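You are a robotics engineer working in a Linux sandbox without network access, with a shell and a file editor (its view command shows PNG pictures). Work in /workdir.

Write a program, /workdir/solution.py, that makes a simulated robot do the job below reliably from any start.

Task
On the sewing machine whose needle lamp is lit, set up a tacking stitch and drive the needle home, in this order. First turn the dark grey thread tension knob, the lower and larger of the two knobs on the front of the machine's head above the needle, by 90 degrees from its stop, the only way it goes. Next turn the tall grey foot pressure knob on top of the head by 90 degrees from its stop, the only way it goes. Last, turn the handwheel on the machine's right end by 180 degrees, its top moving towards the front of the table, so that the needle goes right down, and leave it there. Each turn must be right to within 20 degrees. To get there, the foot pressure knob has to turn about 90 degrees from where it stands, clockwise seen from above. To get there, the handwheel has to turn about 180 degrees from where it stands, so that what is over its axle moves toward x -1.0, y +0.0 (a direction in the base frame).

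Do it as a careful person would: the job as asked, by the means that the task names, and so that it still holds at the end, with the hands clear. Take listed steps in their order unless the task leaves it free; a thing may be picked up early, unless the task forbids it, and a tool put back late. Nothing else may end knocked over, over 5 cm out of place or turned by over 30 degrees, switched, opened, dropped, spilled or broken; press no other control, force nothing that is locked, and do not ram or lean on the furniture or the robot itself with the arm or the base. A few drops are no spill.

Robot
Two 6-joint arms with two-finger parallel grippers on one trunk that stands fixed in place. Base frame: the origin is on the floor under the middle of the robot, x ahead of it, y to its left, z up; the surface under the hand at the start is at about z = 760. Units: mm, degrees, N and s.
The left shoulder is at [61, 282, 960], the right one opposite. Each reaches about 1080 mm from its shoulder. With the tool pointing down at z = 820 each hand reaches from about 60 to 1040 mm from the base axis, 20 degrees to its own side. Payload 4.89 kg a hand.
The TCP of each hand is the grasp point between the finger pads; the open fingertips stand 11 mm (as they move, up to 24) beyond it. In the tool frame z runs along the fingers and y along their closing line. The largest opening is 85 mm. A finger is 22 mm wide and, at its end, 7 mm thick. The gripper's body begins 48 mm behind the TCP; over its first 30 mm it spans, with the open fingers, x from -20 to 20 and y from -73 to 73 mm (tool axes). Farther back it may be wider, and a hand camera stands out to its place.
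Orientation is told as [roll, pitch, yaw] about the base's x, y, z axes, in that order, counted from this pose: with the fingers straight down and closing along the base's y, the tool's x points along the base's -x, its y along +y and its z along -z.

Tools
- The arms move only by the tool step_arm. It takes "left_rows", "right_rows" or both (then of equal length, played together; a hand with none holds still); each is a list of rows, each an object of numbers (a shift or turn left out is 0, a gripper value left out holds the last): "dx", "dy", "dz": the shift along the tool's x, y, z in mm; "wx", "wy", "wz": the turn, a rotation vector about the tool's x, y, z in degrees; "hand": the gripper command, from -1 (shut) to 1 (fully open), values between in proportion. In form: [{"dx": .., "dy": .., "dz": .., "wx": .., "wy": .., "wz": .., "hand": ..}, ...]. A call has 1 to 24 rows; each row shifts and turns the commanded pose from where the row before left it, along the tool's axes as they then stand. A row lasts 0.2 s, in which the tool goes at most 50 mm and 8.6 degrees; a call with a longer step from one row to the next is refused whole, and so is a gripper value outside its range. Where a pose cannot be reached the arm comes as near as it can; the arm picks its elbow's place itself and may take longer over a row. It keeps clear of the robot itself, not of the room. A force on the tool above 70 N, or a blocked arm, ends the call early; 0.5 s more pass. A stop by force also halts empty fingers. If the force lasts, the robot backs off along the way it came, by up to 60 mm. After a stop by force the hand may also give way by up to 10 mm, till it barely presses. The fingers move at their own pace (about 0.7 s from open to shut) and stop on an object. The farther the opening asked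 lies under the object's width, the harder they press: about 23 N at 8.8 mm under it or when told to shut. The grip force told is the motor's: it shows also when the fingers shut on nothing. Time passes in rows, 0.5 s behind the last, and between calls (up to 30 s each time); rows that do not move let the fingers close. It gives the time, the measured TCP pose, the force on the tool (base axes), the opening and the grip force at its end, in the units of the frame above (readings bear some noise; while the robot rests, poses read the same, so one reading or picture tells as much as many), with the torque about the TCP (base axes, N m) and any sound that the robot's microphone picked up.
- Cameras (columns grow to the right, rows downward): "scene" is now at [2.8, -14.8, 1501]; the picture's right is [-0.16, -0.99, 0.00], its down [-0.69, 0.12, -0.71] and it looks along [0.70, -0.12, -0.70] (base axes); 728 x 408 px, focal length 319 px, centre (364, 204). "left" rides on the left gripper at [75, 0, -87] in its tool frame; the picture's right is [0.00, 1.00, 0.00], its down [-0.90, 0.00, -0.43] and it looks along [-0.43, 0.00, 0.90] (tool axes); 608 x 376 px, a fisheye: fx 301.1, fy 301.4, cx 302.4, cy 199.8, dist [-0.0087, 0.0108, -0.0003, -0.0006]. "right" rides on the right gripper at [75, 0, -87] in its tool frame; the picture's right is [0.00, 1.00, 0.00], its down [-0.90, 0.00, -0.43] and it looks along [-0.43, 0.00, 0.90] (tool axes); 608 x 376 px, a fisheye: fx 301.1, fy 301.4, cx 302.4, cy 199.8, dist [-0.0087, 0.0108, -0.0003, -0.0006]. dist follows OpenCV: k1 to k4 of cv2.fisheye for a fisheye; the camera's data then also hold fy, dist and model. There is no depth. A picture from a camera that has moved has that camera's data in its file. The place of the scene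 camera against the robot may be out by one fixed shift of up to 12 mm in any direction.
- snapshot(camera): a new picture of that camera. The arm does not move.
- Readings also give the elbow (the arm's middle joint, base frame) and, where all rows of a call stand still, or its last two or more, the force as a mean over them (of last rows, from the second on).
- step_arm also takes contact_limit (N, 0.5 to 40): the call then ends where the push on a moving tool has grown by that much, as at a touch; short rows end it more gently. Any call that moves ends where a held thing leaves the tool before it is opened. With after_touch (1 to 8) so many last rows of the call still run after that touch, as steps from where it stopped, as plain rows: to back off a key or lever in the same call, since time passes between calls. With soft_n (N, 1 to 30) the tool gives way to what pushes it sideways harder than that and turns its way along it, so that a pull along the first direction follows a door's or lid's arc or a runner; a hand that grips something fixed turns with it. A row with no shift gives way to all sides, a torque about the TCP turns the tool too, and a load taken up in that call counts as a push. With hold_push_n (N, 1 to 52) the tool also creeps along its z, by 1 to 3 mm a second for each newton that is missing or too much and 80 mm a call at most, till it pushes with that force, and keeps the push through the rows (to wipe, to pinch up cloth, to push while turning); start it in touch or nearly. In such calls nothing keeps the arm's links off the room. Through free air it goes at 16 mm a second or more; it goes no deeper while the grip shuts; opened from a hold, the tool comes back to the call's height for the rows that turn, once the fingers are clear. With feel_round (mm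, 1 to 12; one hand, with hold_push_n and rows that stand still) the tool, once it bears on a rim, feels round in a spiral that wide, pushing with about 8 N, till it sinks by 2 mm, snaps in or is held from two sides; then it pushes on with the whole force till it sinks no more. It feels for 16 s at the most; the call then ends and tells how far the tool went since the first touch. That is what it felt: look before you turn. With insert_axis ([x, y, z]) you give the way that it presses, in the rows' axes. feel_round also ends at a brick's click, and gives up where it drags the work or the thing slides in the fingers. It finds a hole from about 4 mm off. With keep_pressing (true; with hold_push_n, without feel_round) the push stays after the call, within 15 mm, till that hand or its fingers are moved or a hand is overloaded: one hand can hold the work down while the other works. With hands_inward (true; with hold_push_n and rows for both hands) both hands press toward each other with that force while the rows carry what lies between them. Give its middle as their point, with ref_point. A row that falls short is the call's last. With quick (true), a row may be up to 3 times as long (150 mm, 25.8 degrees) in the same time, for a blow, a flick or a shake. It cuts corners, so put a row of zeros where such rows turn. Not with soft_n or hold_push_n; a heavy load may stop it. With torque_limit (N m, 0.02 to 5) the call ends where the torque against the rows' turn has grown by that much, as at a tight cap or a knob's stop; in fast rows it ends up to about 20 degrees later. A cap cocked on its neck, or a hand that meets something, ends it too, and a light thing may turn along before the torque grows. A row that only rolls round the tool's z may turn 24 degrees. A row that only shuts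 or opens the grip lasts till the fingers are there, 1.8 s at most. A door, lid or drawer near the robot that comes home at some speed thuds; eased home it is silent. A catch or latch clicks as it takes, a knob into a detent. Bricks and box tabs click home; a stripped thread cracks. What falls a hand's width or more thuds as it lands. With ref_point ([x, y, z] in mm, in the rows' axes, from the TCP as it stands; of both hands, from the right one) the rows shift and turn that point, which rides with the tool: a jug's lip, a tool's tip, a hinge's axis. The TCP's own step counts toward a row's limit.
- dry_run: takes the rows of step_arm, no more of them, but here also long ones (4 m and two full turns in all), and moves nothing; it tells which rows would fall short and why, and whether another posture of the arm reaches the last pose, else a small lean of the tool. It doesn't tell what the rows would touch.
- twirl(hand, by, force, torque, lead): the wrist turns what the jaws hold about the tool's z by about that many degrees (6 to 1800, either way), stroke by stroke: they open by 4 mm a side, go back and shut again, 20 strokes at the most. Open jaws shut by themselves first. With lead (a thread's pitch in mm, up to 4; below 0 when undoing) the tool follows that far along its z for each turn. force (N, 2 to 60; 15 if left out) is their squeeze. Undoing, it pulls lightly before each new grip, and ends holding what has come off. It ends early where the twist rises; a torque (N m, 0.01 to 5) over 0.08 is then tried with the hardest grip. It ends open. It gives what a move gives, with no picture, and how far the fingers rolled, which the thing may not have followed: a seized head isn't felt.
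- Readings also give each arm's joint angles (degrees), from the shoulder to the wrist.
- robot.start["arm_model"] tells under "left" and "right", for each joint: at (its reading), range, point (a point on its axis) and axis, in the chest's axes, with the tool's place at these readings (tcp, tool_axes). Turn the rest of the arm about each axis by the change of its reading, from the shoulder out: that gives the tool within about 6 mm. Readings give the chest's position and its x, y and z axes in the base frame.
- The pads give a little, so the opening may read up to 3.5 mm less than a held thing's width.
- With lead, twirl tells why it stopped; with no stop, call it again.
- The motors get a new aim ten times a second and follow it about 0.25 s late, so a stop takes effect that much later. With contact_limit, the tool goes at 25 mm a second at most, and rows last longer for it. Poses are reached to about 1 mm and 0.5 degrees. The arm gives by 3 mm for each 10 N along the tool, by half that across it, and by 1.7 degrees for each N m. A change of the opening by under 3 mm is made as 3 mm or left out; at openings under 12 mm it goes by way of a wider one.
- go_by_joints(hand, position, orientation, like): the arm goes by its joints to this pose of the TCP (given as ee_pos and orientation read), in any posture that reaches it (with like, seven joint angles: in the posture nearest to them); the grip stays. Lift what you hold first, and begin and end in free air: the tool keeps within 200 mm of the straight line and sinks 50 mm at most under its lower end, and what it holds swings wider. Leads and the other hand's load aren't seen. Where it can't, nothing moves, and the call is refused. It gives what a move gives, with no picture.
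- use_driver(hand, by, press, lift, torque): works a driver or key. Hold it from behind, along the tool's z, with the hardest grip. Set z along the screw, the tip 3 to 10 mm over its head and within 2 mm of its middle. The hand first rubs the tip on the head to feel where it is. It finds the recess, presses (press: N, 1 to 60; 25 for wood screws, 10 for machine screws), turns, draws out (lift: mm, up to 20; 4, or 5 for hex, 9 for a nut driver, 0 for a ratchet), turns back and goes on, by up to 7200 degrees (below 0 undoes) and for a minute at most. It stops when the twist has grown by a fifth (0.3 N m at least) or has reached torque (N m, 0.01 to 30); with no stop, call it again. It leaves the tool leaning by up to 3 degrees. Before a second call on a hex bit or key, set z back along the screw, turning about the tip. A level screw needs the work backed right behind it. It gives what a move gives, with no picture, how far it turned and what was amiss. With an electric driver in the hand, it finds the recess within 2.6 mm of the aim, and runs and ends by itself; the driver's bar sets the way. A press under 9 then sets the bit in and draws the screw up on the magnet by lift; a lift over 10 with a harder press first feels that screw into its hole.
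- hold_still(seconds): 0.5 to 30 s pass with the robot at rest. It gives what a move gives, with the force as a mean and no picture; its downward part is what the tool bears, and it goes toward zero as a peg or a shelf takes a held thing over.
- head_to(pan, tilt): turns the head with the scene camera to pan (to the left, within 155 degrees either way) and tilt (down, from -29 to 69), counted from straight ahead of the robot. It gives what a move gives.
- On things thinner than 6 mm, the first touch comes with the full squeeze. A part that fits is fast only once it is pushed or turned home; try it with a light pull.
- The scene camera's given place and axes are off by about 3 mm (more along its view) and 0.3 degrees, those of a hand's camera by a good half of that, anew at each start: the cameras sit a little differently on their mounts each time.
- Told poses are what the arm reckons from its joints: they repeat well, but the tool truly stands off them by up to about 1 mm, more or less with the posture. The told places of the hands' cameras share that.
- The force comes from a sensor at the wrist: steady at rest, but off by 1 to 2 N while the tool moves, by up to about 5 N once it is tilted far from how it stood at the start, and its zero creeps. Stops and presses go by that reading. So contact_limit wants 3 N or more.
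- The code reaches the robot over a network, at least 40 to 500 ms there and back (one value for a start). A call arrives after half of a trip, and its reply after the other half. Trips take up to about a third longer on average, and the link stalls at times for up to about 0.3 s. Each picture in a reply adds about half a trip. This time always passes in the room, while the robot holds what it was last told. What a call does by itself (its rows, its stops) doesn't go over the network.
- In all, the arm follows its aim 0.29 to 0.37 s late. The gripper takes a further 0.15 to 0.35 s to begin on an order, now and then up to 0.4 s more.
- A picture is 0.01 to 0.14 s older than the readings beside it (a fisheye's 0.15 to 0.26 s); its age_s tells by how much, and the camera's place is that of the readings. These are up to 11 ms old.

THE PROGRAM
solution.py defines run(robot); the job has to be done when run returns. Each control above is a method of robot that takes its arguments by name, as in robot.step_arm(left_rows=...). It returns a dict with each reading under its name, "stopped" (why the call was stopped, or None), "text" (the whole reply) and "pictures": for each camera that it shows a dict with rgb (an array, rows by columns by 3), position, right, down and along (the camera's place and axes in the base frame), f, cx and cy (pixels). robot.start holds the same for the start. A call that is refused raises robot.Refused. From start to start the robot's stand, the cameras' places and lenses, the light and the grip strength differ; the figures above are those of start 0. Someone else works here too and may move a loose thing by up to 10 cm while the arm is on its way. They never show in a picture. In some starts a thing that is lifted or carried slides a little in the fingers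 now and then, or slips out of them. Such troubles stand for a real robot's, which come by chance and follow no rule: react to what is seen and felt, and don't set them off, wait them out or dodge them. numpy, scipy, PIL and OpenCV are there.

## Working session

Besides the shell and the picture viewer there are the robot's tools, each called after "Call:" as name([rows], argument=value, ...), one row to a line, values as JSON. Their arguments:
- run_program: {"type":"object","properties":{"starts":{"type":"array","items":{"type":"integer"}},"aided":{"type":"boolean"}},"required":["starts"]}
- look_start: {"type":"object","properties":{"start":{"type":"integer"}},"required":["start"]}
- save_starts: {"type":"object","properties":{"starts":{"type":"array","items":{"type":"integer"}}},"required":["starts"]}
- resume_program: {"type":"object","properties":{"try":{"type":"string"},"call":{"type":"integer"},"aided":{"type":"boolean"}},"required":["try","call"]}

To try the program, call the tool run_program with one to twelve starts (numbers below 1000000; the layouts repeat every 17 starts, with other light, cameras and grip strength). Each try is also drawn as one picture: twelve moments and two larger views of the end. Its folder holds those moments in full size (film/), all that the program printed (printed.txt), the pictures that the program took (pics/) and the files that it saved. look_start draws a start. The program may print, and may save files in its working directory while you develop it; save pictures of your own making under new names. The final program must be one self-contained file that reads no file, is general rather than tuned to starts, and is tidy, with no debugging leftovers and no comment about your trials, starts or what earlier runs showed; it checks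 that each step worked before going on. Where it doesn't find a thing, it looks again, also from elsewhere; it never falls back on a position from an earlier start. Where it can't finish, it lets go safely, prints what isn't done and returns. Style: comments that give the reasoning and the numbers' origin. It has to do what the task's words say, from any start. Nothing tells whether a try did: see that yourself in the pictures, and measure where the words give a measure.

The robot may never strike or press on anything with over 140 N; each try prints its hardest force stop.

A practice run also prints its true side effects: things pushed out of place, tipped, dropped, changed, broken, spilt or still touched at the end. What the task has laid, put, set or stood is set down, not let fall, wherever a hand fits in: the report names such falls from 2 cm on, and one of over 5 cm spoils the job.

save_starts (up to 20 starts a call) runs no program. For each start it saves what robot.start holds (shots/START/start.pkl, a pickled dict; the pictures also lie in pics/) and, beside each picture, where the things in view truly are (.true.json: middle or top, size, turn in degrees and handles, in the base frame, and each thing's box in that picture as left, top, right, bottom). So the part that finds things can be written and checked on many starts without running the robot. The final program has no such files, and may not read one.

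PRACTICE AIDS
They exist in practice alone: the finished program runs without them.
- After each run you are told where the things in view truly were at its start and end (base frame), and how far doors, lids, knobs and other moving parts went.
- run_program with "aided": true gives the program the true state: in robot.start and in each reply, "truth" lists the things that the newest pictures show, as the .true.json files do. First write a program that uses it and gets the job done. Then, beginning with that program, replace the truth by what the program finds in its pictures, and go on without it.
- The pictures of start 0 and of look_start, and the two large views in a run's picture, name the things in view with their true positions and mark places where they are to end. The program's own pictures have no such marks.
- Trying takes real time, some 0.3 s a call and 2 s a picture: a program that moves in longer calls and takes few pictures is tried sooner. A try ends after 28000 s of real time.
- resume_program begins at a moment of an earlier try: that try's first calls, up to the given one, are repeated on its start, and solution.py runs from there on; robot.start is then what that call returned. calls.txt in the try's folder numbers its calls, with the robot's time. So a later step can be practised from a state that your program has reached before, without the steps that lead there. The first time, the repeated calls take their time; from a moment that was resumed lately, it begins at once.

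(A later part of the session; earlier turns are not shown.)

View /tmp/m_scene0.png

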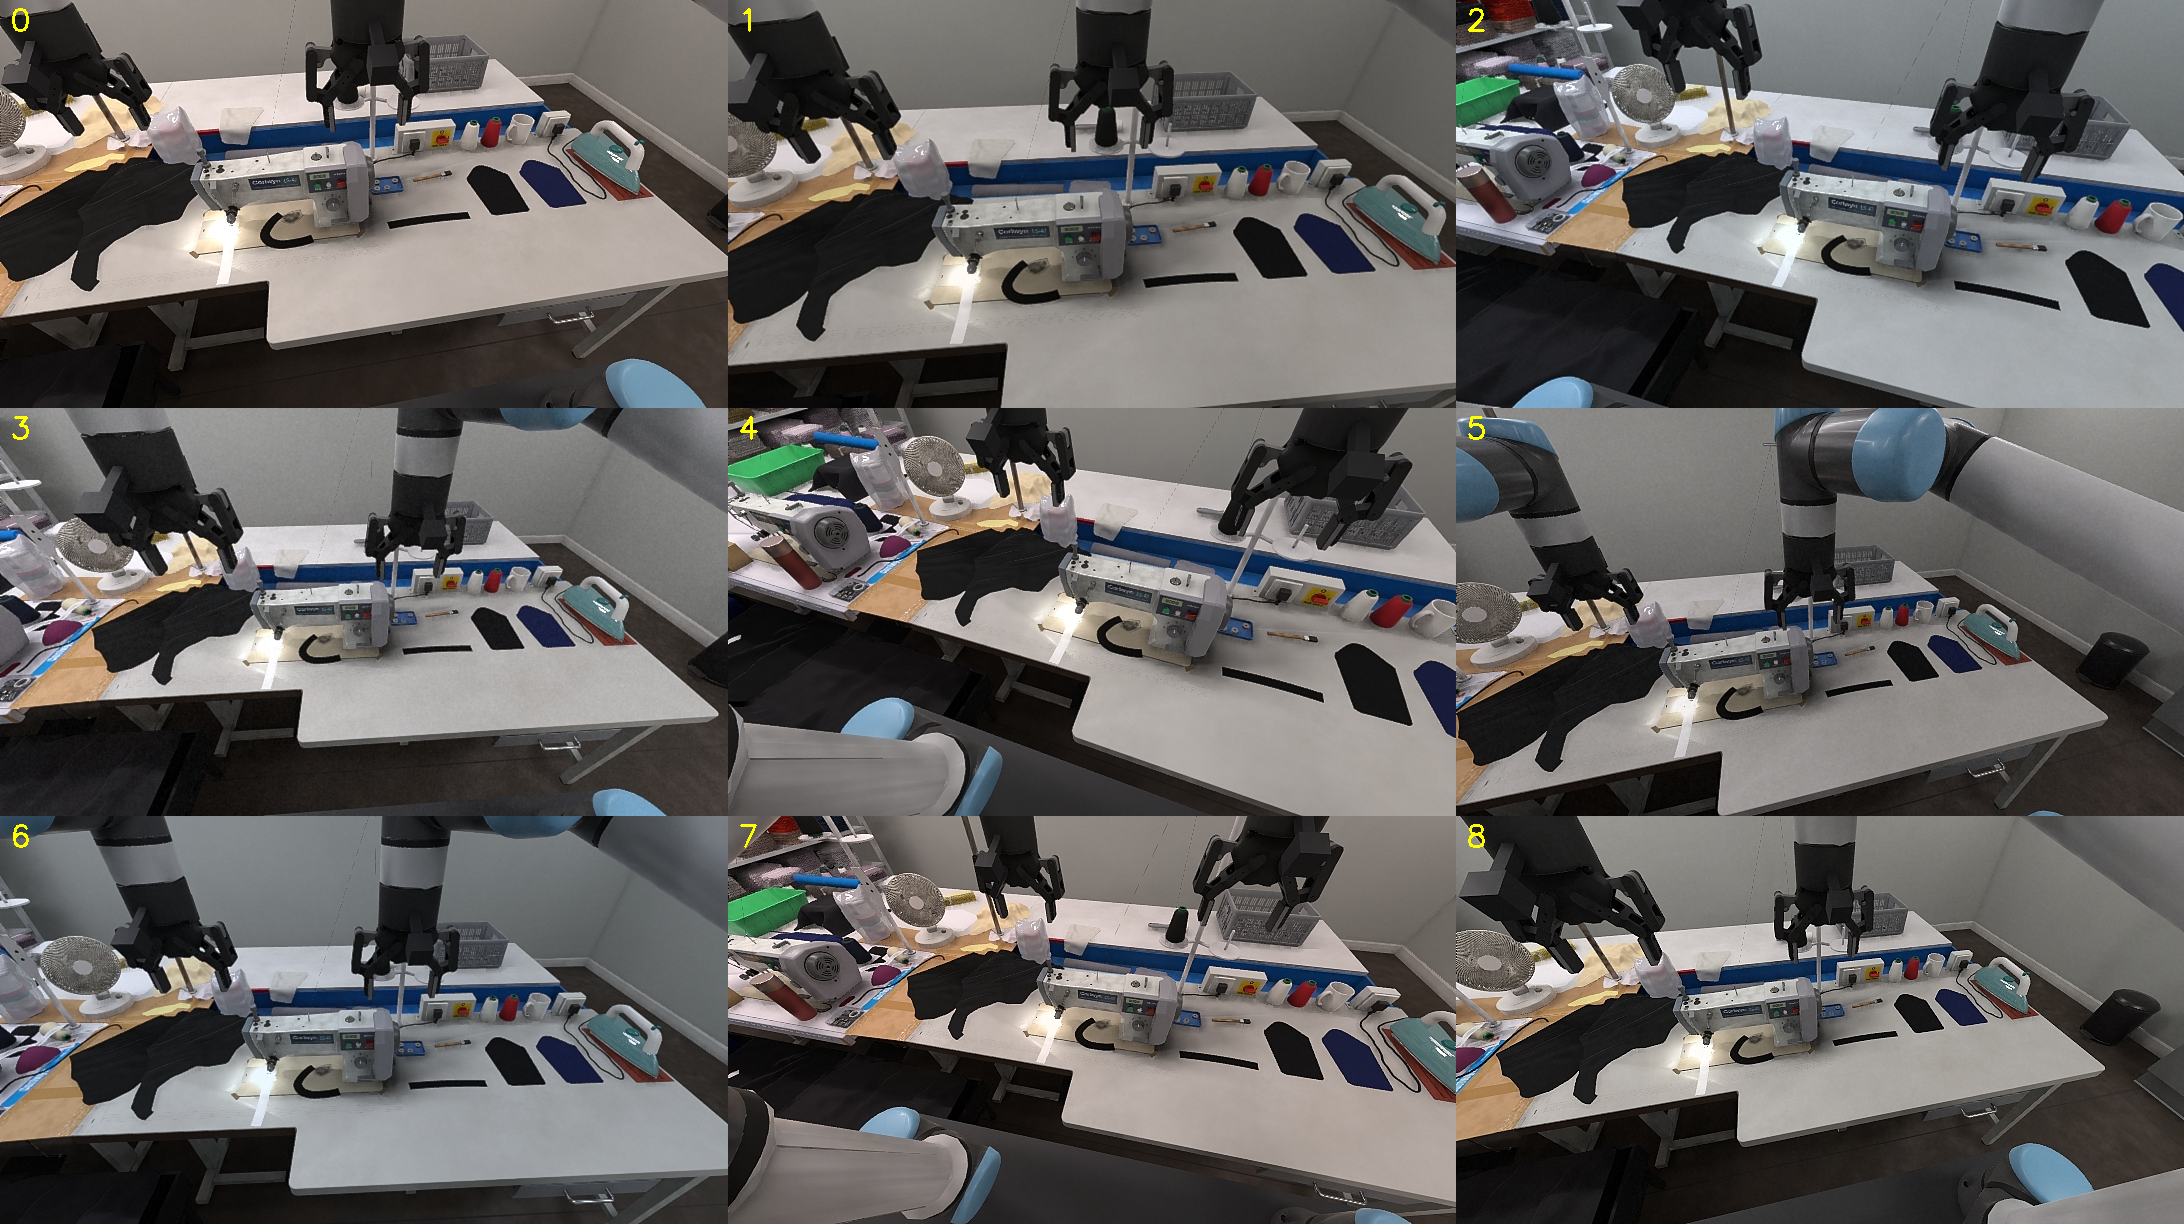

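View /tmp/m_left0.png

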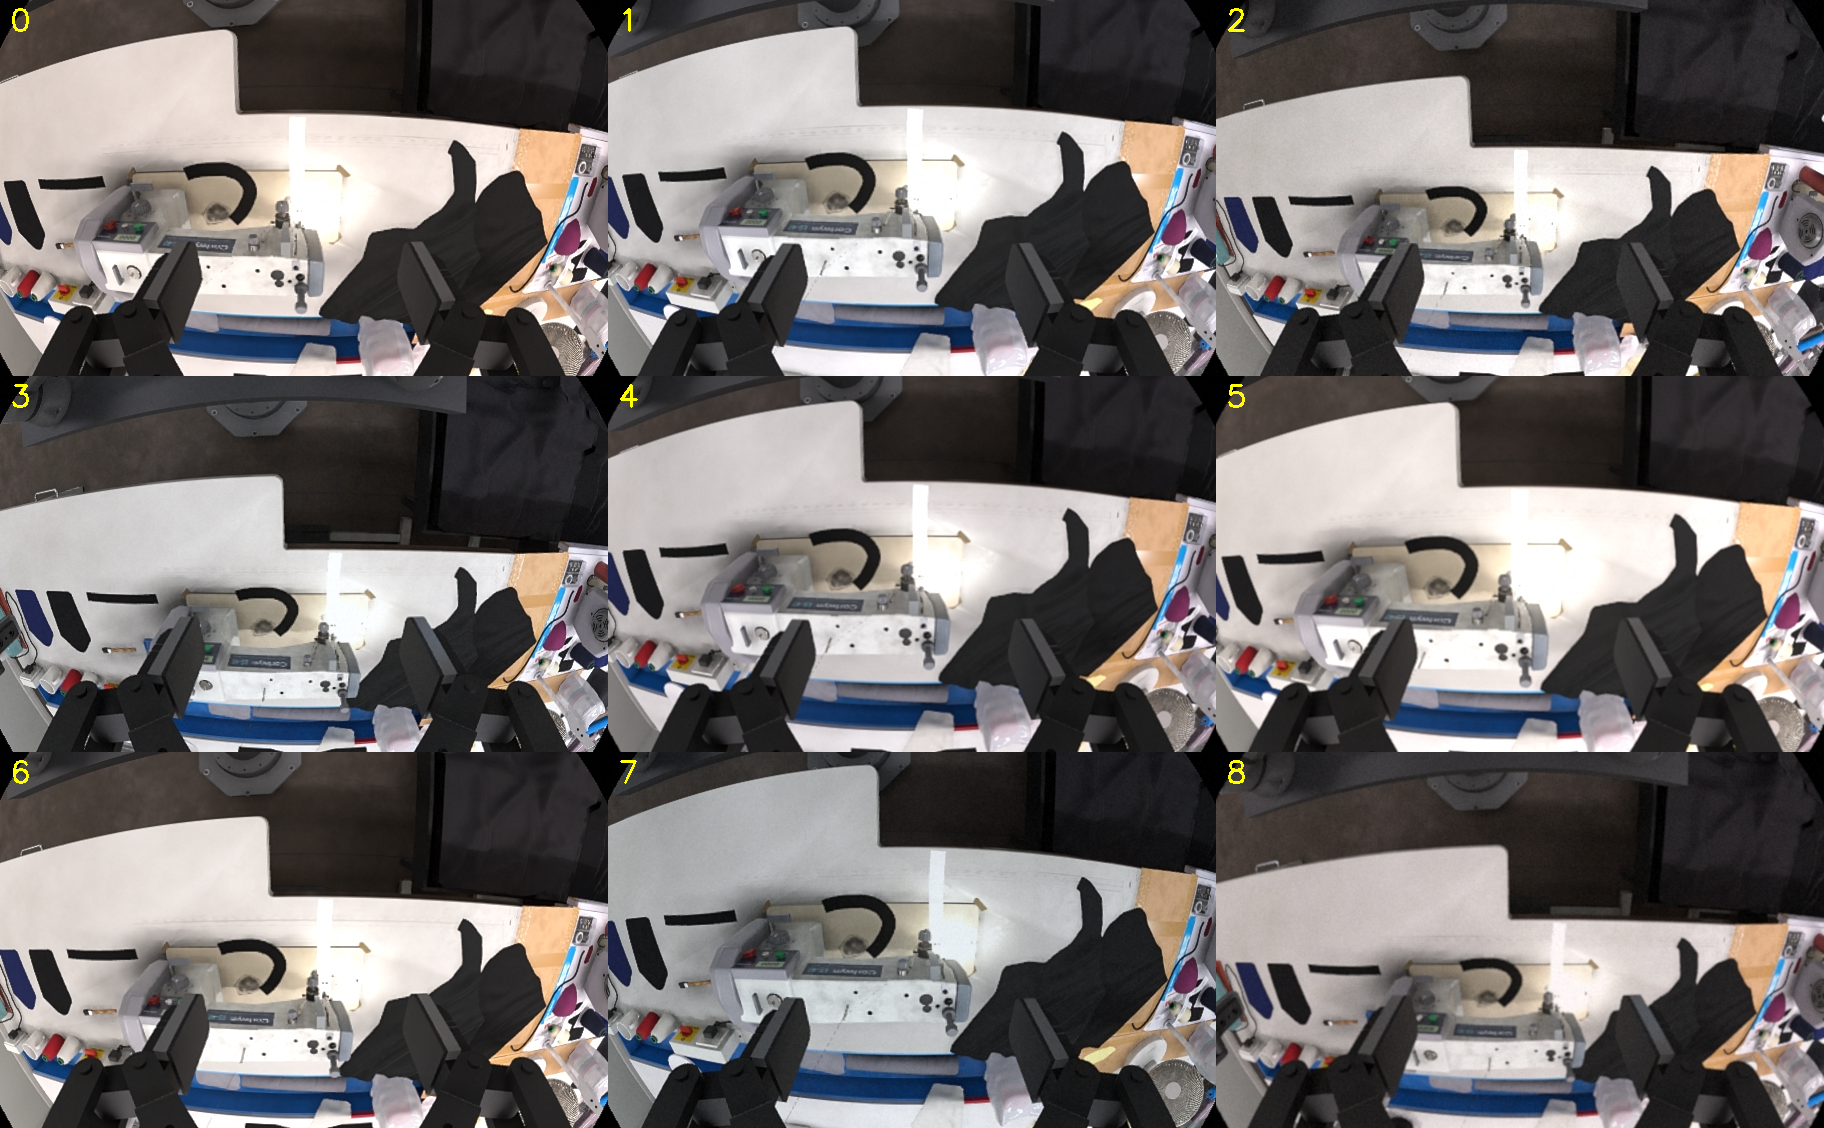

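```bash
cd /workdir; mkdir -p dev; cat > dev/kin.py <<'E'
import pickle, numpy as np
from scipy.spatial.transform import Rotation as Rot
from scipy.optimize import least_squares
np.set_printoptions(suppress=True, precision=1, linewidth=160)
S=pickle.load(open('/workdir/shots/0/start.pkl','rb'))
def fk(side,q,S=S,pts=False):
    m=S['arm_model'][side]
    R=np.eye(3); t=np.zeros(3); P=[]
    for i in range(7):
        p=np.array(m['point'][i]); a=np.array(m['axis'][i])
        P.append(R@p+t)
        if not a.any(): continue
        r=Rot.from_rotvec(a/np.linalg.norm(a)*np.radians(q[i]-m['at'][i])).as_matrix()
        t=t+R@(p-r@p); R=R@r
    c=np.array(S['chest position'])
    pos=R@np.array(m['tcp'])+t+c; Rt=R@np.array(m['tool_axes']).T
    if pts: return pos,Rt,np.array(P)+c
    return pos,Rt
def iks(side,p,R,n=40):
    m=S['arm_model'][side]; rg=np.array(m['range']); idx=[0,1,3,4,5,6]
    rng=np.random.default_rng(0); out=[]
    def f(x):
        q=np.zeros(7); q[idx]=x; a,b=fk(side,q)
        return np.r_[a-p,200*Rot.from_matrix(b@R.T).as_rotvec()]
    for k in range(n):
        x0=rng.uniform(rg[idx,0],rg[idx,1])
        r=least_squares(f,x0,bounds=(rg[idx,0],rg[idx,1]),max_nfev=60)
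        if r.cost<0.1 and not any(np.abs(r.x-o).max()<1 for o in out): out.append(r.x)
    return [np.insert(o,2,0) for o in out]
def frame(z,x):
    z=np.array(z,float); z/=np.linalg.norm(z); x=np.array(x,float); x-=z*(x@z); x/=np.linalg.norm(x)
    return np.c_[x,np.cross(z,x),z]
if __name__=='__main__':
    for X in (0,-100):
        for nm,side,p,R in [('tension','left',[656+X,253,845],frame([1,0,0],[0,0.3,1])),('foot','left',[736+X,288,1019],frame([0,0,-1],[-1,0,0])),('wheel','right',[715+X,-144,910],frame([0,1,0],[0.2,0,1]))]:
            print(nm,X)
            for q in iks(side,np.array(p),R):
                print('   ',q, *fk(side,q,pts=True)[2][3:])
E
python3 dev/kin.py
```

```text
tension 0
    [   5.2   65.4    0.   117.3  272.7   95.2 -163.3] [ 444.2  377.8 1136.7] [425.6 379.5 745.1] [414.  253.  745.1] [514.  253.  845.1]
    [  5.2  33.6   0.  126.6  70.2 -95.2  16.7] [ 293.5  391.7 1314. ] [425.5 379.6 945. ] [414.  253.1 945. ] [514.  253.  845.1]
foot 0
    [ -0.2  26.8   0.   74.7 101.5  90.   -0.2] [ 251.5  413.5 1339.4] [ 635.6  414.6 1261. ] [ 636.   287.6 1261. ] [ 735.9  288.  1161. ]
wheel 0
    [-8.8 49.3  0.  76.  35.4  8.8 11.3] [ 379.7 -462.5 1236.8] [ 695.6 -511.4 1010. ] [ 715. -386. 1010.] [ 715. -286.  910.]
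    [  -8.8   68.6    0.    72.4  231.    -8.8 -168.7] [ 452.2 -473.7 1114.8] [ 695.7 -511.4  810. ] [ 715.1 -386.   810. ] [ 715. -286.  910.]
tension -100
    [  7.1  29.1   0.  141.2  80.3 -97.1  16.7] [ 264.   387.4 1331.4] [329.7 379.1 945. ] [314.  253.1 945. ] [414.  253.  845.1]
foot -100
    [ -0.2  13.6   0.   93.  106.6  90.   -0.2] [ 159.9  413.3 1373. ] [ 535.6  414.5 1261. ] [ 536.   287.5 1261. ] [ 635.9  288.  1161. ]
wheel -100
    [-10.4  38.8   0.   97.   45.8  10.4  11.3] [ 323.3 -461.4 1291. ] [ 592.  -510.8 1010. ] [ 615. -386. 1010.] [ 615. -286.  910.]
    [ -10.4   61.2    0.    93.5  244.7  -10.4 -168.7] [ 427.6 -480.6 1164.5] [ 592.1 -510.8  810. ] [ 615.1 -386.   810. ] [ 615. -286.  910.]
```

```bash
cd /workdir; python3 -c "
import pickle,cv2,numpy as np
a=pickle.load(open('shots/1/start.pkl','rb'))['pictures']
cv2.imwrite('/tmp/a.png',cv2.resize(a['scene']['rgb'][0:340,150:520,::-1],None,fx=3.5,fy=3.5,interpolation=cv2.INTER_CUBIC))
cv2.imwrite('/tmp/b.png',cv2.resize(a['right']['rgb'][130:376,150:520,::-1],None,fx=3.5,fy=3.5,interpolation=cv2.INTER_CUBIC))
"
```

```text
(no output)
```

View /tmp/a.png

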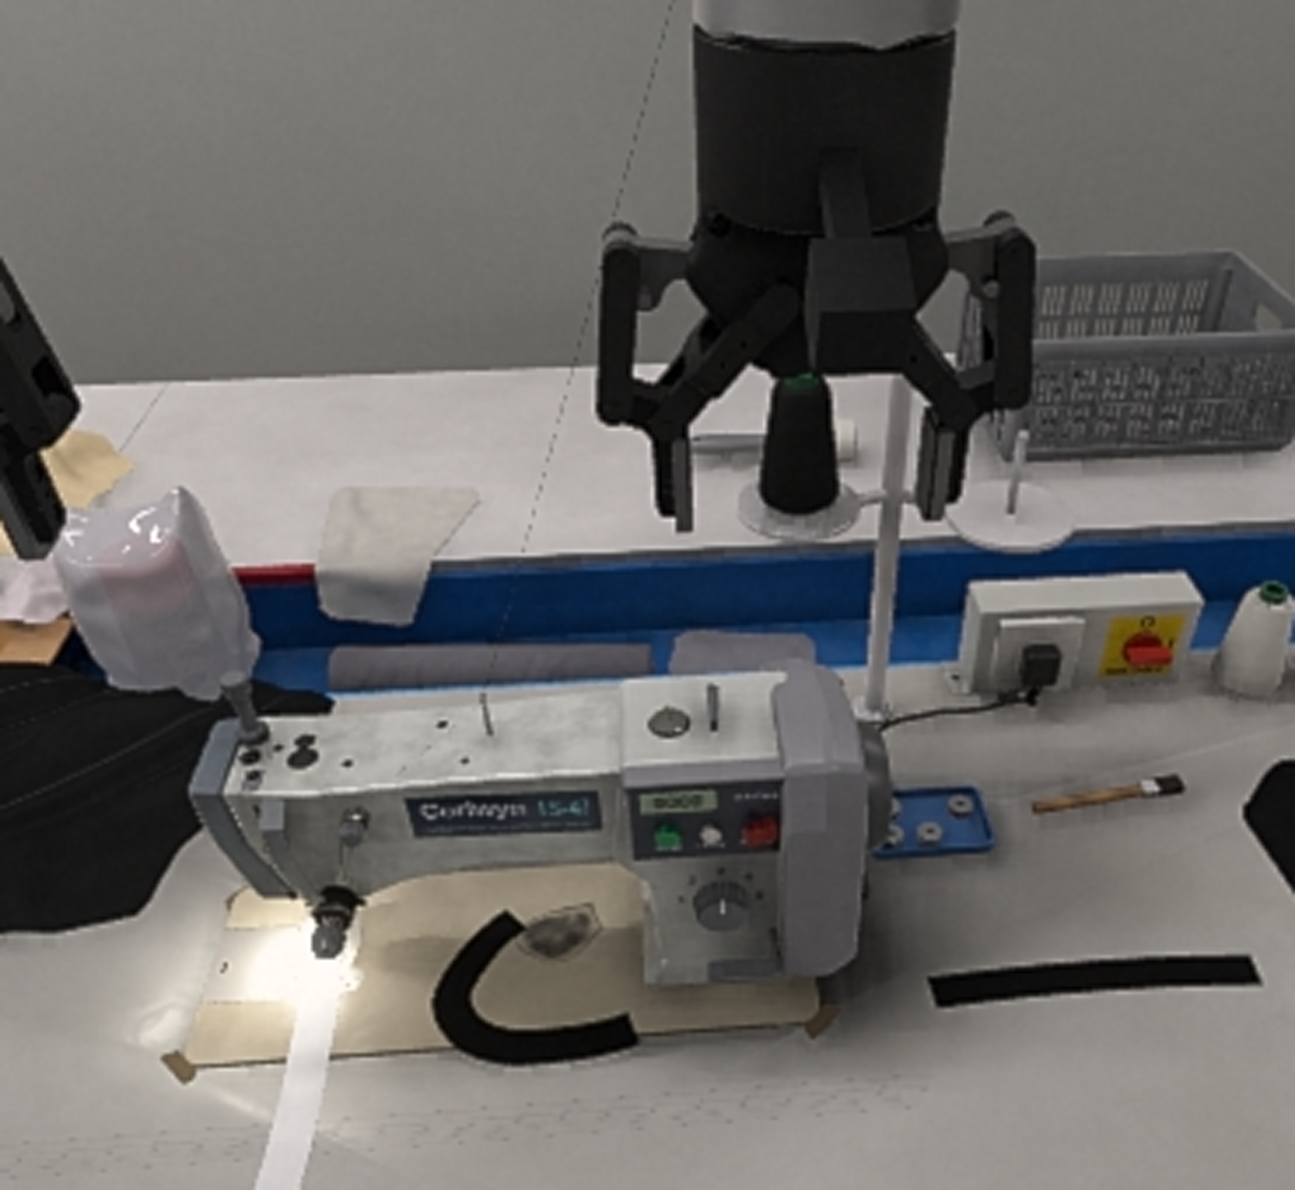

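View /tmp/b.png

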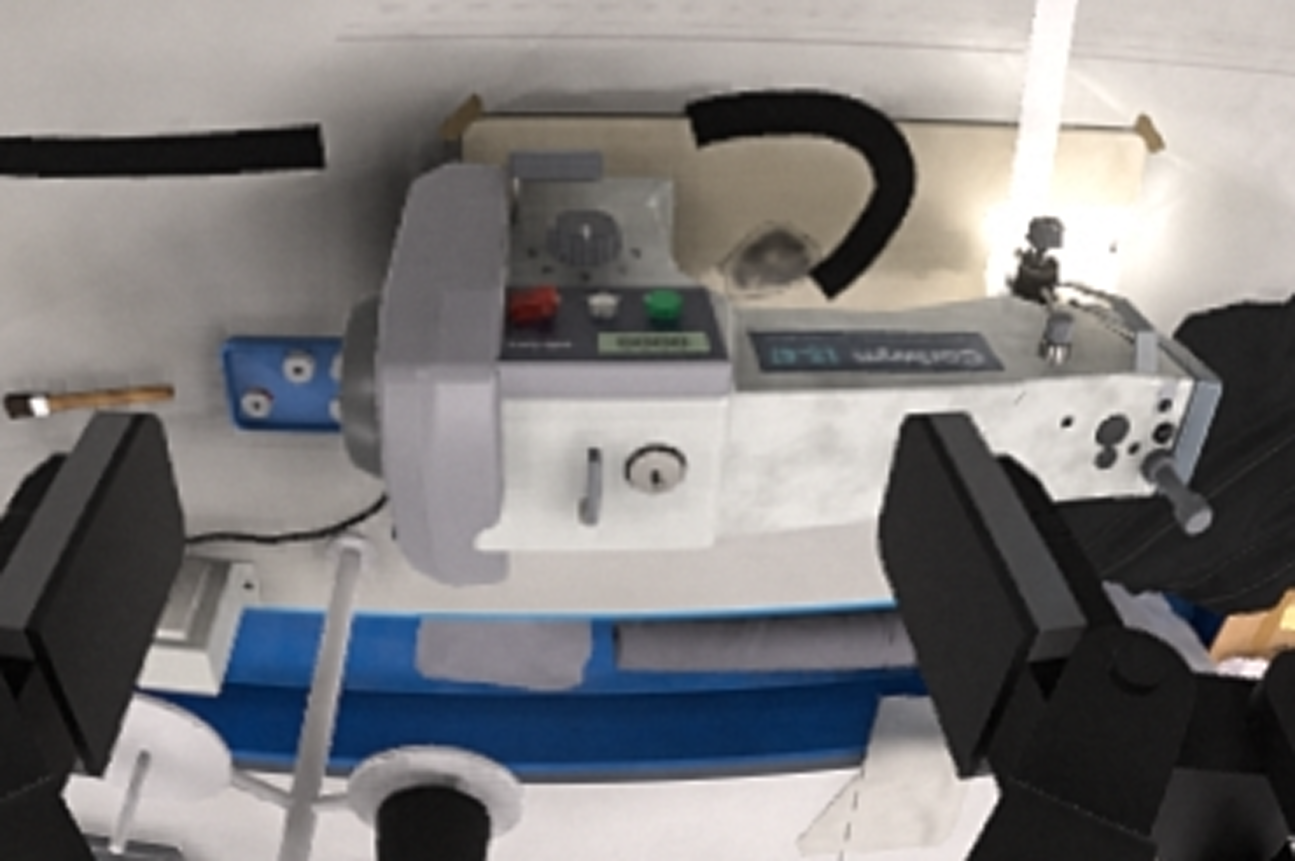

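```bash
cd /workdir; cat > dev/lib.py <<'E'
import pickle
import numpy as np, cv2
from scipy.spatial.transform import Rotation as Rot
np.set_printoptions(suppress=True, precision=1, linewidth=160)
R0=np.diag([-1.,1,-1])
def frame(z,x):
    z=np.array(z,float); z/=np.linalg.norm(z); x=np.array(x,float); x-=z*(x@z); x/=np.linalg.norm(x)
    return np.c_[x,np.cross(z,x),z]
def rpy(R): 
    import warnings
    with warnings.catch_warnings():
        warnings.simplefilter('ignore')
        return [float(v) for v in Rot.from_matrix(R@R0.T).as_euler('xyz',degrees=True)]
class B:
    def __init__(s,robot):
        s.r=robot; s.last=robot.start; s.truth={}; s.n=0; s.note(robot.start); s.saved=[]
    def note(s,rep,tag=None):
        if 'left_ee_pos' in rep: s.last=rep
        for t in rep.get('truth',[]) or []: s.truth[t['name']]=t
        if tag: print('--',tag,'stopped',rep.get('stopped'),'pics',list(rep.get('pictures',{})))
        return rep
    def show(s,side):
        l=s.last
        print('   ',l['time'],*[l[f'{side}_{k}'] for k in ('ee_pos','orientation','wrist_force','moment','finger_gap','finger_force','joint angles')])
    def pose(s,side):
        return np.array(s.last[side+'_ee_pos']), Rot.from_euler('xyz',s.last[side+'_orientation'],degrees=True).as_matrix()@R0
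    def rows(s,side,p,R,v=40,w=8,hand=None):
        p0,Rc=s.pose(side); rv=Rot.from_matrix(Rc.T@R).as_rotvec()
        n=max(1,int(np.ceil(max(np.linalg.norm(p-p0)/v,np.degrees(np.linalg.norm(rv))/w))))
        out=[]
        for i in range(n):
            d=Rc.T@(p-p0)/n; ww=np.degrees(rv)/n
            row=dict(zip(('dx','dy','dz','wx','wy','wz'),map(float,np.r_[d,ww])))
            if hand is not None: row['hand']=hand
            out.append(row); Rc=Rc@Rot.from_rotvec(rv/n).as_matrix()
        return out
    def move(s,side,p,R,v=40,w=8,hand=None,**kw):
        rows=s.rows(side,np.array(p,float),R,v,w,hand)
        for i in range(0,len(rows),24):
            rep=s.note(s.r.step_arm(**{side+'_rows':rows[i:i+24]},**kw),'move')
            s.show(side)
            if rep['stopped']: break
        return rep
    def joints(s,side,p,R,like=None):
        kw={} if like is None else {'like':[float(v) for v in like]}
        rep=s.note(s.r.go_by_joints(hand=side,position=[float(v) for v in p],orientation=rpy(R),**kw),'joints'); s.show(side); return rep
    def snap(s,cam,name):
        rep=s.note(s.r.snapshot(camera=cam))
        pic=rep['pictures'][cam]
        pickle.dump(pic,open(f'{name}.pkl','wb'))
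        return pic
E
cat dev/lib.py > solution.py; cat >> solution.py <<'E'
def run(robot):
    b=B(robot)
    T=np.array(b.truth['thread tension knob']['handles'][0]); F=np.array(b.truth['foot pressure knob']['handles'][0]); W=np.array(b.truth['handwheel']['handles'][0])
    # top view of foot knob
    Rd=frame([0,0,-1],[-1,0,0])
    rep=b.move('left',F+[-20,0,100],Rd); print(rep['text'])
    b.snap('left','foot_a')
    b.move('left',F+[0,0,45],Rd); b.snap('left','foot_b')
    b.move('left',F+[-200,0,150],Rd)
    try:
        rep=b.joints('left',T+[-150,0,200],frame([1,0,-0.8],[0,0,1]),like=[5,10,0,130,100,-95,0]); print(rep['text'])
    except robot.Refused as e:
        print('refused',e)
    else:
        b.snap('left','ten_a')
        b.move('left',T+[-90,0,20],frame([1,0,0],[0,0,1])); b.snap('left','ten_b')
        b.move('left',T+[-40,0,0],frame([1,0,0],[0,0,1])); b.snap('left','ten_c')
        b.move('left',T+[-40,0,0],frame([1,0,0],[0,1,1])); b.snap('left','ten_d')
        b.move('left',T+[-40,0,0],frame([1,0,0],[0,-1,1])); b.snap('left','ten_e')
    b.snap('scene','sc_a')
    try:
        rep=b.joints('right',W+[-100,-150,220],frame([0,1,0],[0,0,1]),like=[-9,30,0,76,20,10,0]); print(rep['text'])
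    except robot.Refused as e:
        print('refused',e)
    else:
        b.snap('right','wh_a')
        b.move('right',W+[-60,-130,20],frame([0,1,0],[0,0,1])); b.snap('right','wh_b')
        b.move('right',W+[0,-60,0],frame([0,1,0],[0,0,1])); b.snap('right','wh_c')
        b.snap('scene','sc_b')
E
```

```text
(no output)
```

Call:
run_program(starts=[1], aided=true)

```text
start 1: the program ran to its end; ended at 26 s after 23 calls; force stops 0; side effects: none; picture: runs/002_start1/film.png
truly, at the start (base frame, mm): thread tension knob middle [556.0, 253.0, 845.0], turned to 0.0 degrees (shut 0.0, open 180.0); foot pressure knob middle [636.0, 288.0, 997.0], turned to 0.0 degrees (shut 0.0, open 180.0); handwheel middle [615.0, -142.0, 910.0], turned to 0.0 degrees (shut 0.0, open 360.0); bobbin winder latch middle [619.0, -30.0, 993.0], turned to 0.0 degrees (shut 0.0, open 26.0); pre-tension knob middle [561.0, 214.0, 948.0], turned to 90.0 degrees (shut 0.0, open 180.0); winder spindle middle [615.0, 0.0, 985.0], turned to 0.0 degrees (shut 0.0, open 360.0); power switch middle [551.0, -58.0, 936.0], turned to 14.0 degrees (shut -14.0, open 14.0); sew button middle [551.0, 5.0, 936.0], slid to -0.0 (shut 0.0, open 3.0)
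truly, at the end (base frame, mm): thread tension knob middle [556.0, 253.0, 845.0], turned to 0.0 degrees (shut 0.0, open 180.0); foot pressure knob middle [636.0, 288.0, 997.0], turned to 0.0 degrees (shut 0.0, open 180.0); handwheel middle [615.0, -142.0, 910.0], turned to 0.0 degrees (shut 0.0, open 360.0); feather trim middle [531.0, 281.0, 762.0], its own corners [[406.0, 266.0, 761.0], [651.0, 269.0, 763.0], [647.0, 298.0, 762.0], [408.0, 296.0, 761.0]], 100% lying open; take-up lever middle [583.0, 279.0, 929.0], turned to 0.0 degrees (shut -35.0, open 55.0); pre-tension knob middle [561.0, 214.0, 948.0], turned to 90.0 degrees (shut 0.0, open 180.0); presser foot middle [634.0, 284.0, 792.0], slid to -0.0 (shut 0.0, open 10.0); feather trim middle [551.0, 132.0, 762.0], its own corners [[515.0, 172.0, 763.0], [508.0, 35.0, 761.0], [646.0, 145.0, 763.0], [638.0, 154.0, 763.0]], 100% lying open; bobbin slide plate middle [608.0, 342.0, 761.0], slid to 0.0 (shut 0.0, open 56.0); power switch middle [551.0, -58.0, 936.0], turned to 14.0 degrees (shut -14.0, open 14.0); empty bobbin middle [694.0, -220.0, 768.0], turned -90.0 degrees; empty bobbin middle [694.0, -186.0, 768.0], turned -90.0 degrees; bobbin tray middle [710.0, -220.0, 767.0], turned -90.0 degrees; bobbin middle [724.0, -254.0, 768.0], turned -90.0 degrees; stitch length dial middle [553.0, -30.0, 858.0], turned to 0.0 degrees (shut -90.0, open 90.0); bobbin winder latch middle [619.0, -30.0, 993.0], turned to 0.0 degrees (shut 0.0, open 26.0)
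truly, parts that move: thread tension knob turns from 0 (shut) to 180 (open) degrees: 0 at the start, 0 to 0 on the way, 0 at the end; foot pressure knob turns from 0 (shut) to 180 (open) degrees: 0 at the start, 0 to 0 on the way, 0 at the end; handwheel turns from 0 (shut) to 360 (open) degrees: 0 at the start, 0 to 0 on the way, 0 at the end; bobbin winder latch turns from 0 (shut) to 26 (open) degrees: 0 at the start, 0 to 0 on the way, 0 at the end; pre-tension knob turns from 0 (shut) to 180 (open) degrees: 90 at the start, 90 to 90 on the way, 90 at the end; winder spindle turns from 0 (shut) to 360 (open) degrees: 0 at the start, 0 to 0 on the way, 0 at the end; power switch turns from -14 (shut) to 14 (open) degrees: 14 at the start, 14 to 14 on the way, 14 at the end; sew button slides from 0 (shut) to 3 (open) mm: -0 at the start, -0 to -0 on the way, -0 at the end
 0.29]
left_finger_gap: 85.2
left_finger_force: 0.1
left_joint angles: [10.7, -18.6, 0.0, 121.8, -25.8, -98.1, 6.7]
left_elbow: [-74.9, 438.1, 1362.9]
right_ee_pos: [383.1, -58.6, 1292.7]
right_orientation: [0.0, 0.0, -0.1]
right_wrist_force: [0.3, -0.1, -0.1]
right_moment: [0.02, 0.06, 0.01]
right_finger_gap: 85.2
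right_finger_force: 0.1
right_joint angles: [32.1, 0.5, 0.0, 67.1, 67.5, 90.0, 32.2]
right_elbow: [59.1, -412.2, 1384.9]
chest position: [-0.1, -0.0, 960.1]
chest axes: [[1.0, 0.0, 0.0], [0.0, 1.0, 0.0], [0.0, 0.0, 1.0]]
head pan, tilt: [-5.1, 40.9]
-- move stopped None pics []
    12.5 [464.8, 253.3, 865.8] [-46.3, 89.5, 134.0] [0.9, -5.2, 1.7] [-0.06, 0.18, 0.67] 85.2 0.1 [10.9, 20.8, 0.0, 153.2, 83.6, -101.2, -0.3]
-- move stopped None pics []
    13.8 [515.3, 253.8, 844.5] [151.0, 89.7, -28.7] [0.5, -5.1, 0.3] [-0.08, 0.0, 0.66] 85.2 0.2 [8.5, 28.4, 0.0, 146.8, 85.5, -98.7, 0.1]
-- move stopped None pics []
    16.0 [515.0, 252.4, 845.1] [89.9, 45.0, -90.4] [0.3, -5.6, 0.0] [-0.08, -0.05, 0.71] 85.2 0.1 [8.3, 27.9, 0.0, 146.8, 84.7, -97.9, 45.0]
-- move stopped None pics []
    19.3 [515.0, 252.3, 845.2] [-90.0, 45.1, 89.9] [1.4, -4.7, 0.6] [-0.08, 0.02, 0.6] 85.2 0.1 [8.5, 27.9, 0.0, 146.8, 84.7, -98.4, -44.9]
-- joints stopped None pics []
    21.9 [515.2, -294.4, 1130.2] [-67.6, 89.9, -157.7] [-1.9, -0.7, -3.3] [0.37, -0.07, -0.23] 85.2 0.0 [-30.9, 11.6, 0.0, 100.2, 21.9, 30.8, 0.2]
time: 21.9
left_ee_pos: [515.0, 252.1, 845.3]
left_orientation: [-90.0, 45.2, 89.8]
left_wrist_force: [1.4, -4.7, 0.8]
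left_moment: [-0.07, 0.06, 0.59]
left_finger_gap: 85.2
left_finger_force: 0.0
left_joint angles: [8.5, 27.9, 0.0, 146.8, 84.7, -98.3, -44.8]
left_elbow: [256.1, 384.0, 1336.1]
right_ee_pos: [515.2, -294.4, 1130.2]
right_orientation: [-67.6, 89.9, -157.7]
right_wrist_force: [-1.9, -0.7, -3.3]
right_moment: [0.37, -0.07, -0.23]
right_finger_gap: 85.2
right_finger_force: 0.0
right_joint angles: [-30.9, 11.6, 0.0, 100.2, 21.9, 30.8, 0.2]
right_elbow: [136.9, -458.0, 1375.9]
chest position: [-0.1, -0.1, 960.1]
chest axes: [[1.0, -0.0002, 0.0], [0.0002, 1.0, 0.0], [0.0, 0.0, 1.0]]
head pan, tilt: [-5.1, 40.9]
-- move stopped None pics []
    24.3 [555.0, -273.3, 929.7] [154.5, 90.0, 64.5] [-2.2, -1.5, -3.1] [0.36, -0.1, -0.27] 85.2 0.0 [-26.3, 31.9, 0.0, 106.2, 47.9, 26.4, -0.2]
-- move stopped None pics []
    25.9 [614.6, -203.7, 909.7] [-173.2, 89.9, 97.1] [-1.9, -2.0, -3.4] [0.38, -0.1, -0.25] 85.2 0.2 [-16.6, 39.0, 0.0, 96.8, 45.3, 16.9, -0.5]
```

```bash
cd /workdir; ls runs/002_start1 runs/002_start1/*/; head -40 runs/002_start1/printed.txt; cat runs/002_start1/calls.txt | cut -c1-200 | head -30
cat > dev/mont.py <<'E'
import sys,pickle,cv2,numpy as np
def mont(files,out,cols=2,s=1.5):
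    ims=[]
    for f in files:
        im=pickle.load(open(f,'rb'))['rgb'][:,:,::-1].copy() if f.endswith('pkl') else cv2.imread(f)
        im=cv2.resize(im,(int(608*s),int(376*s)),interpolation=cv2.INTER_CUBIC)
        cv2.putText(im,'/'.join(f.split('/')[-2:]),(10,22),0,0.6,(0,255,255),2); ims.append(im)
    while len(ims)%cols: ims.append(np.zeros_like(ims[0]))
    cv2.imwrite(out,np.vstack([np.hstack(ims[i:i+cols]) for i in range(0,len(ims),cols)]))
if __name__=='__main__': mont(sys.argv[4:],sys.argv[1],int(sys.argv[2]),float(sys.argv[3]))
E
cd runs/002_start1; python3 ../../dev/mont.py /tmp/a.png 2 1.5 foot_a.pkl foot_b.pkl ten_a.pkl ten_b.pkl ten_c.pkl ten_d.pkl;  python3 ../../dev/mont.py /tmp/b.png 2 1.5 wh_a.pkl wh_b.pkl wh_c.pkl sc_b.pkl
```

```text
runs/002_start1:
calls.txt
film
film.png
foot_a.pkl
foot_b.pkl
pics
printed.txt
sc_a.pkl
sc_b.pkl
solution.py
ten_a.pkl
ten_b.pkl
ten_c.pkl
ten_d.pkl
ten_e.pkl
wh_a.pkl
wh_b.pkl
wh_c.pkl

runs/002_start1/film/:
00_0s.png
01_6s.png
02_6s.png
03_12s.png
04_19s.png
05_19s.png
06_20s.png
07_20s.png
08_26s.png
09_26s.png
10_26s.png
11_26s.png

runs/002_start1/pics/:
000_left.json
000_left.png
000_right.json
000_right.png
000_scene.json
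000_scene.png
002_left.json
002_left.png
004_left.json
004_left.png
008_left.json
008_left.png
011_left.json
011_left.png
013_left.json
013_left.png
015_left.json
015_left.png
018_left.json
018_left.png
019_scene.json
019_scene.png
021_right.json
021_right.png
023_right.json
023_right.png
026_right.json
026_right.png
027_scene.json
027_scene.png
-- move stopped None pics []
    2.3 [616.1, 288.3, 1119.1] [0.0, 0.1, 0.0] [0.7, 0.0, 0.4] [-0.01, 0.08, 0.01] 85.2 0.1 [-0.2, 8.7, 0.0, 84.0, 92.6, 90.0, -0.3]
time: 2.3
left_ee_pos: [616.1, 288.3, 1119.1]
left_orientation: [0.0, 0.1, 0.0]
left_wrist_force: [0.7, 0.0, 0.4]
left_moment: [-0.01, 0.08, 0.01]
left_finger_gap: 85.2
left_finger_force: 0.1
left_joint angles: [-0.2, 8.7, 0.0, 84.0, 92.6, 90.0, -0.3]
left_elbow: [124.0, 412.9, 1379.9]
right_ee_pos: [383.2, -58.7, 1292.8]
right_orientation: [0.0, 0.0, -0.1]
right_wrist_force: [0.2, 0.4, 0.3]
right_moment: [-0.06, 0.03, 0.0]
right_finger_gap: 85.2
right_finger_force: 0.0
right_joint angles: [32.1, 0.5, 0.0, 67.1, 67.5, 90.0, 32.2]
right_elbow: [59.1, -412.2, 1384.9]
left joints allow a turn about the tool's z of: [170.0, -170.0]
chest position: [0.0, -0.0, 960.1]
chest axes: [[1.0, -0.0001, -0.0001], [0.0001, 1.0, 0.0], [0.0001, 0.0, 1.0]]
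head pan, tilt: [-5.1, 40.9]
-- move stopped None pics []
    3.7 [636.4, 287.6, 1063.9] [0.0, 0.1, 0.0] [0.6, -0.4, 0.4] [0.03, 0.07, 0.01] 85.2 0.1 [-0.2, 12.3, 0.0, 87.9, 100.1, 90.0, -0.2]
-- move stopped None pics []
    5.8 [435.7, 288.4, 1168.3] [0.0, -0.2, 0.0] [0.6, -0.3, -0.3] [0.05, 0.09, 0.01] 85.2 0.0 [-0.4, -15.8, 0.0, 99.8, 84.2, 90.0, -0.4]
-- joints stopped None pics []
    10.5 [404.5, 253.1, 1044.9] [0.3, 51.5, 180.0] [0.4, -2.9, 0.2] [0.23, 0.03, 0.29] 85.2 0.1 [10.7, -18.6, 0.0, 121.8, -25.8, -98.1, 6.7]
time: 10.5
left_ee_pos: [404.5, 253.1, 1044.9]
left_orientation: [0.3, 51.5, 180.0]
left_wrist_force: [0.4, -2.9, 0.2]
left_moment: [0.23, 0.03, 0.29]
left_finger_gap: 85.2
left_finger_force: 0.1
left_joint angles: [10.7, -18.6, 0.0, 121.8, -25.8, -98.1, 6.7]
left_elbow: [-74.9, 438.1, 1362.9]
right_ee_pos: [383.1, -58.6, 1292.7]
right_orientation: [0.0, 0.0, -0.1]
1 2.3 s step_arm
2 2.4 s snapshot
3 3.7 s step_arm
4 3.8 s snapshot
5 5.8 s step_arm
6 10.5 s go_by_joints
7 10.6 s snapshot
8 12.5 s step_arm
9 12.6 s snapshot
10 13.8 s step_arm
11 13.9 s snapshot
12 16.0 s step_arm
13 16.1 s snapshot
14 19.3 s step_arm
15 19.4 s snapshot
16 19.6 s snapshot
17 21.9 s go_by_joints
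18 22.1 s snapshot
19 24.3 s step_arm
20 24.4 s snapshot
21 25.9 s step_arm
22 26.0 s snapshot
23 26.2 s snapshot
```

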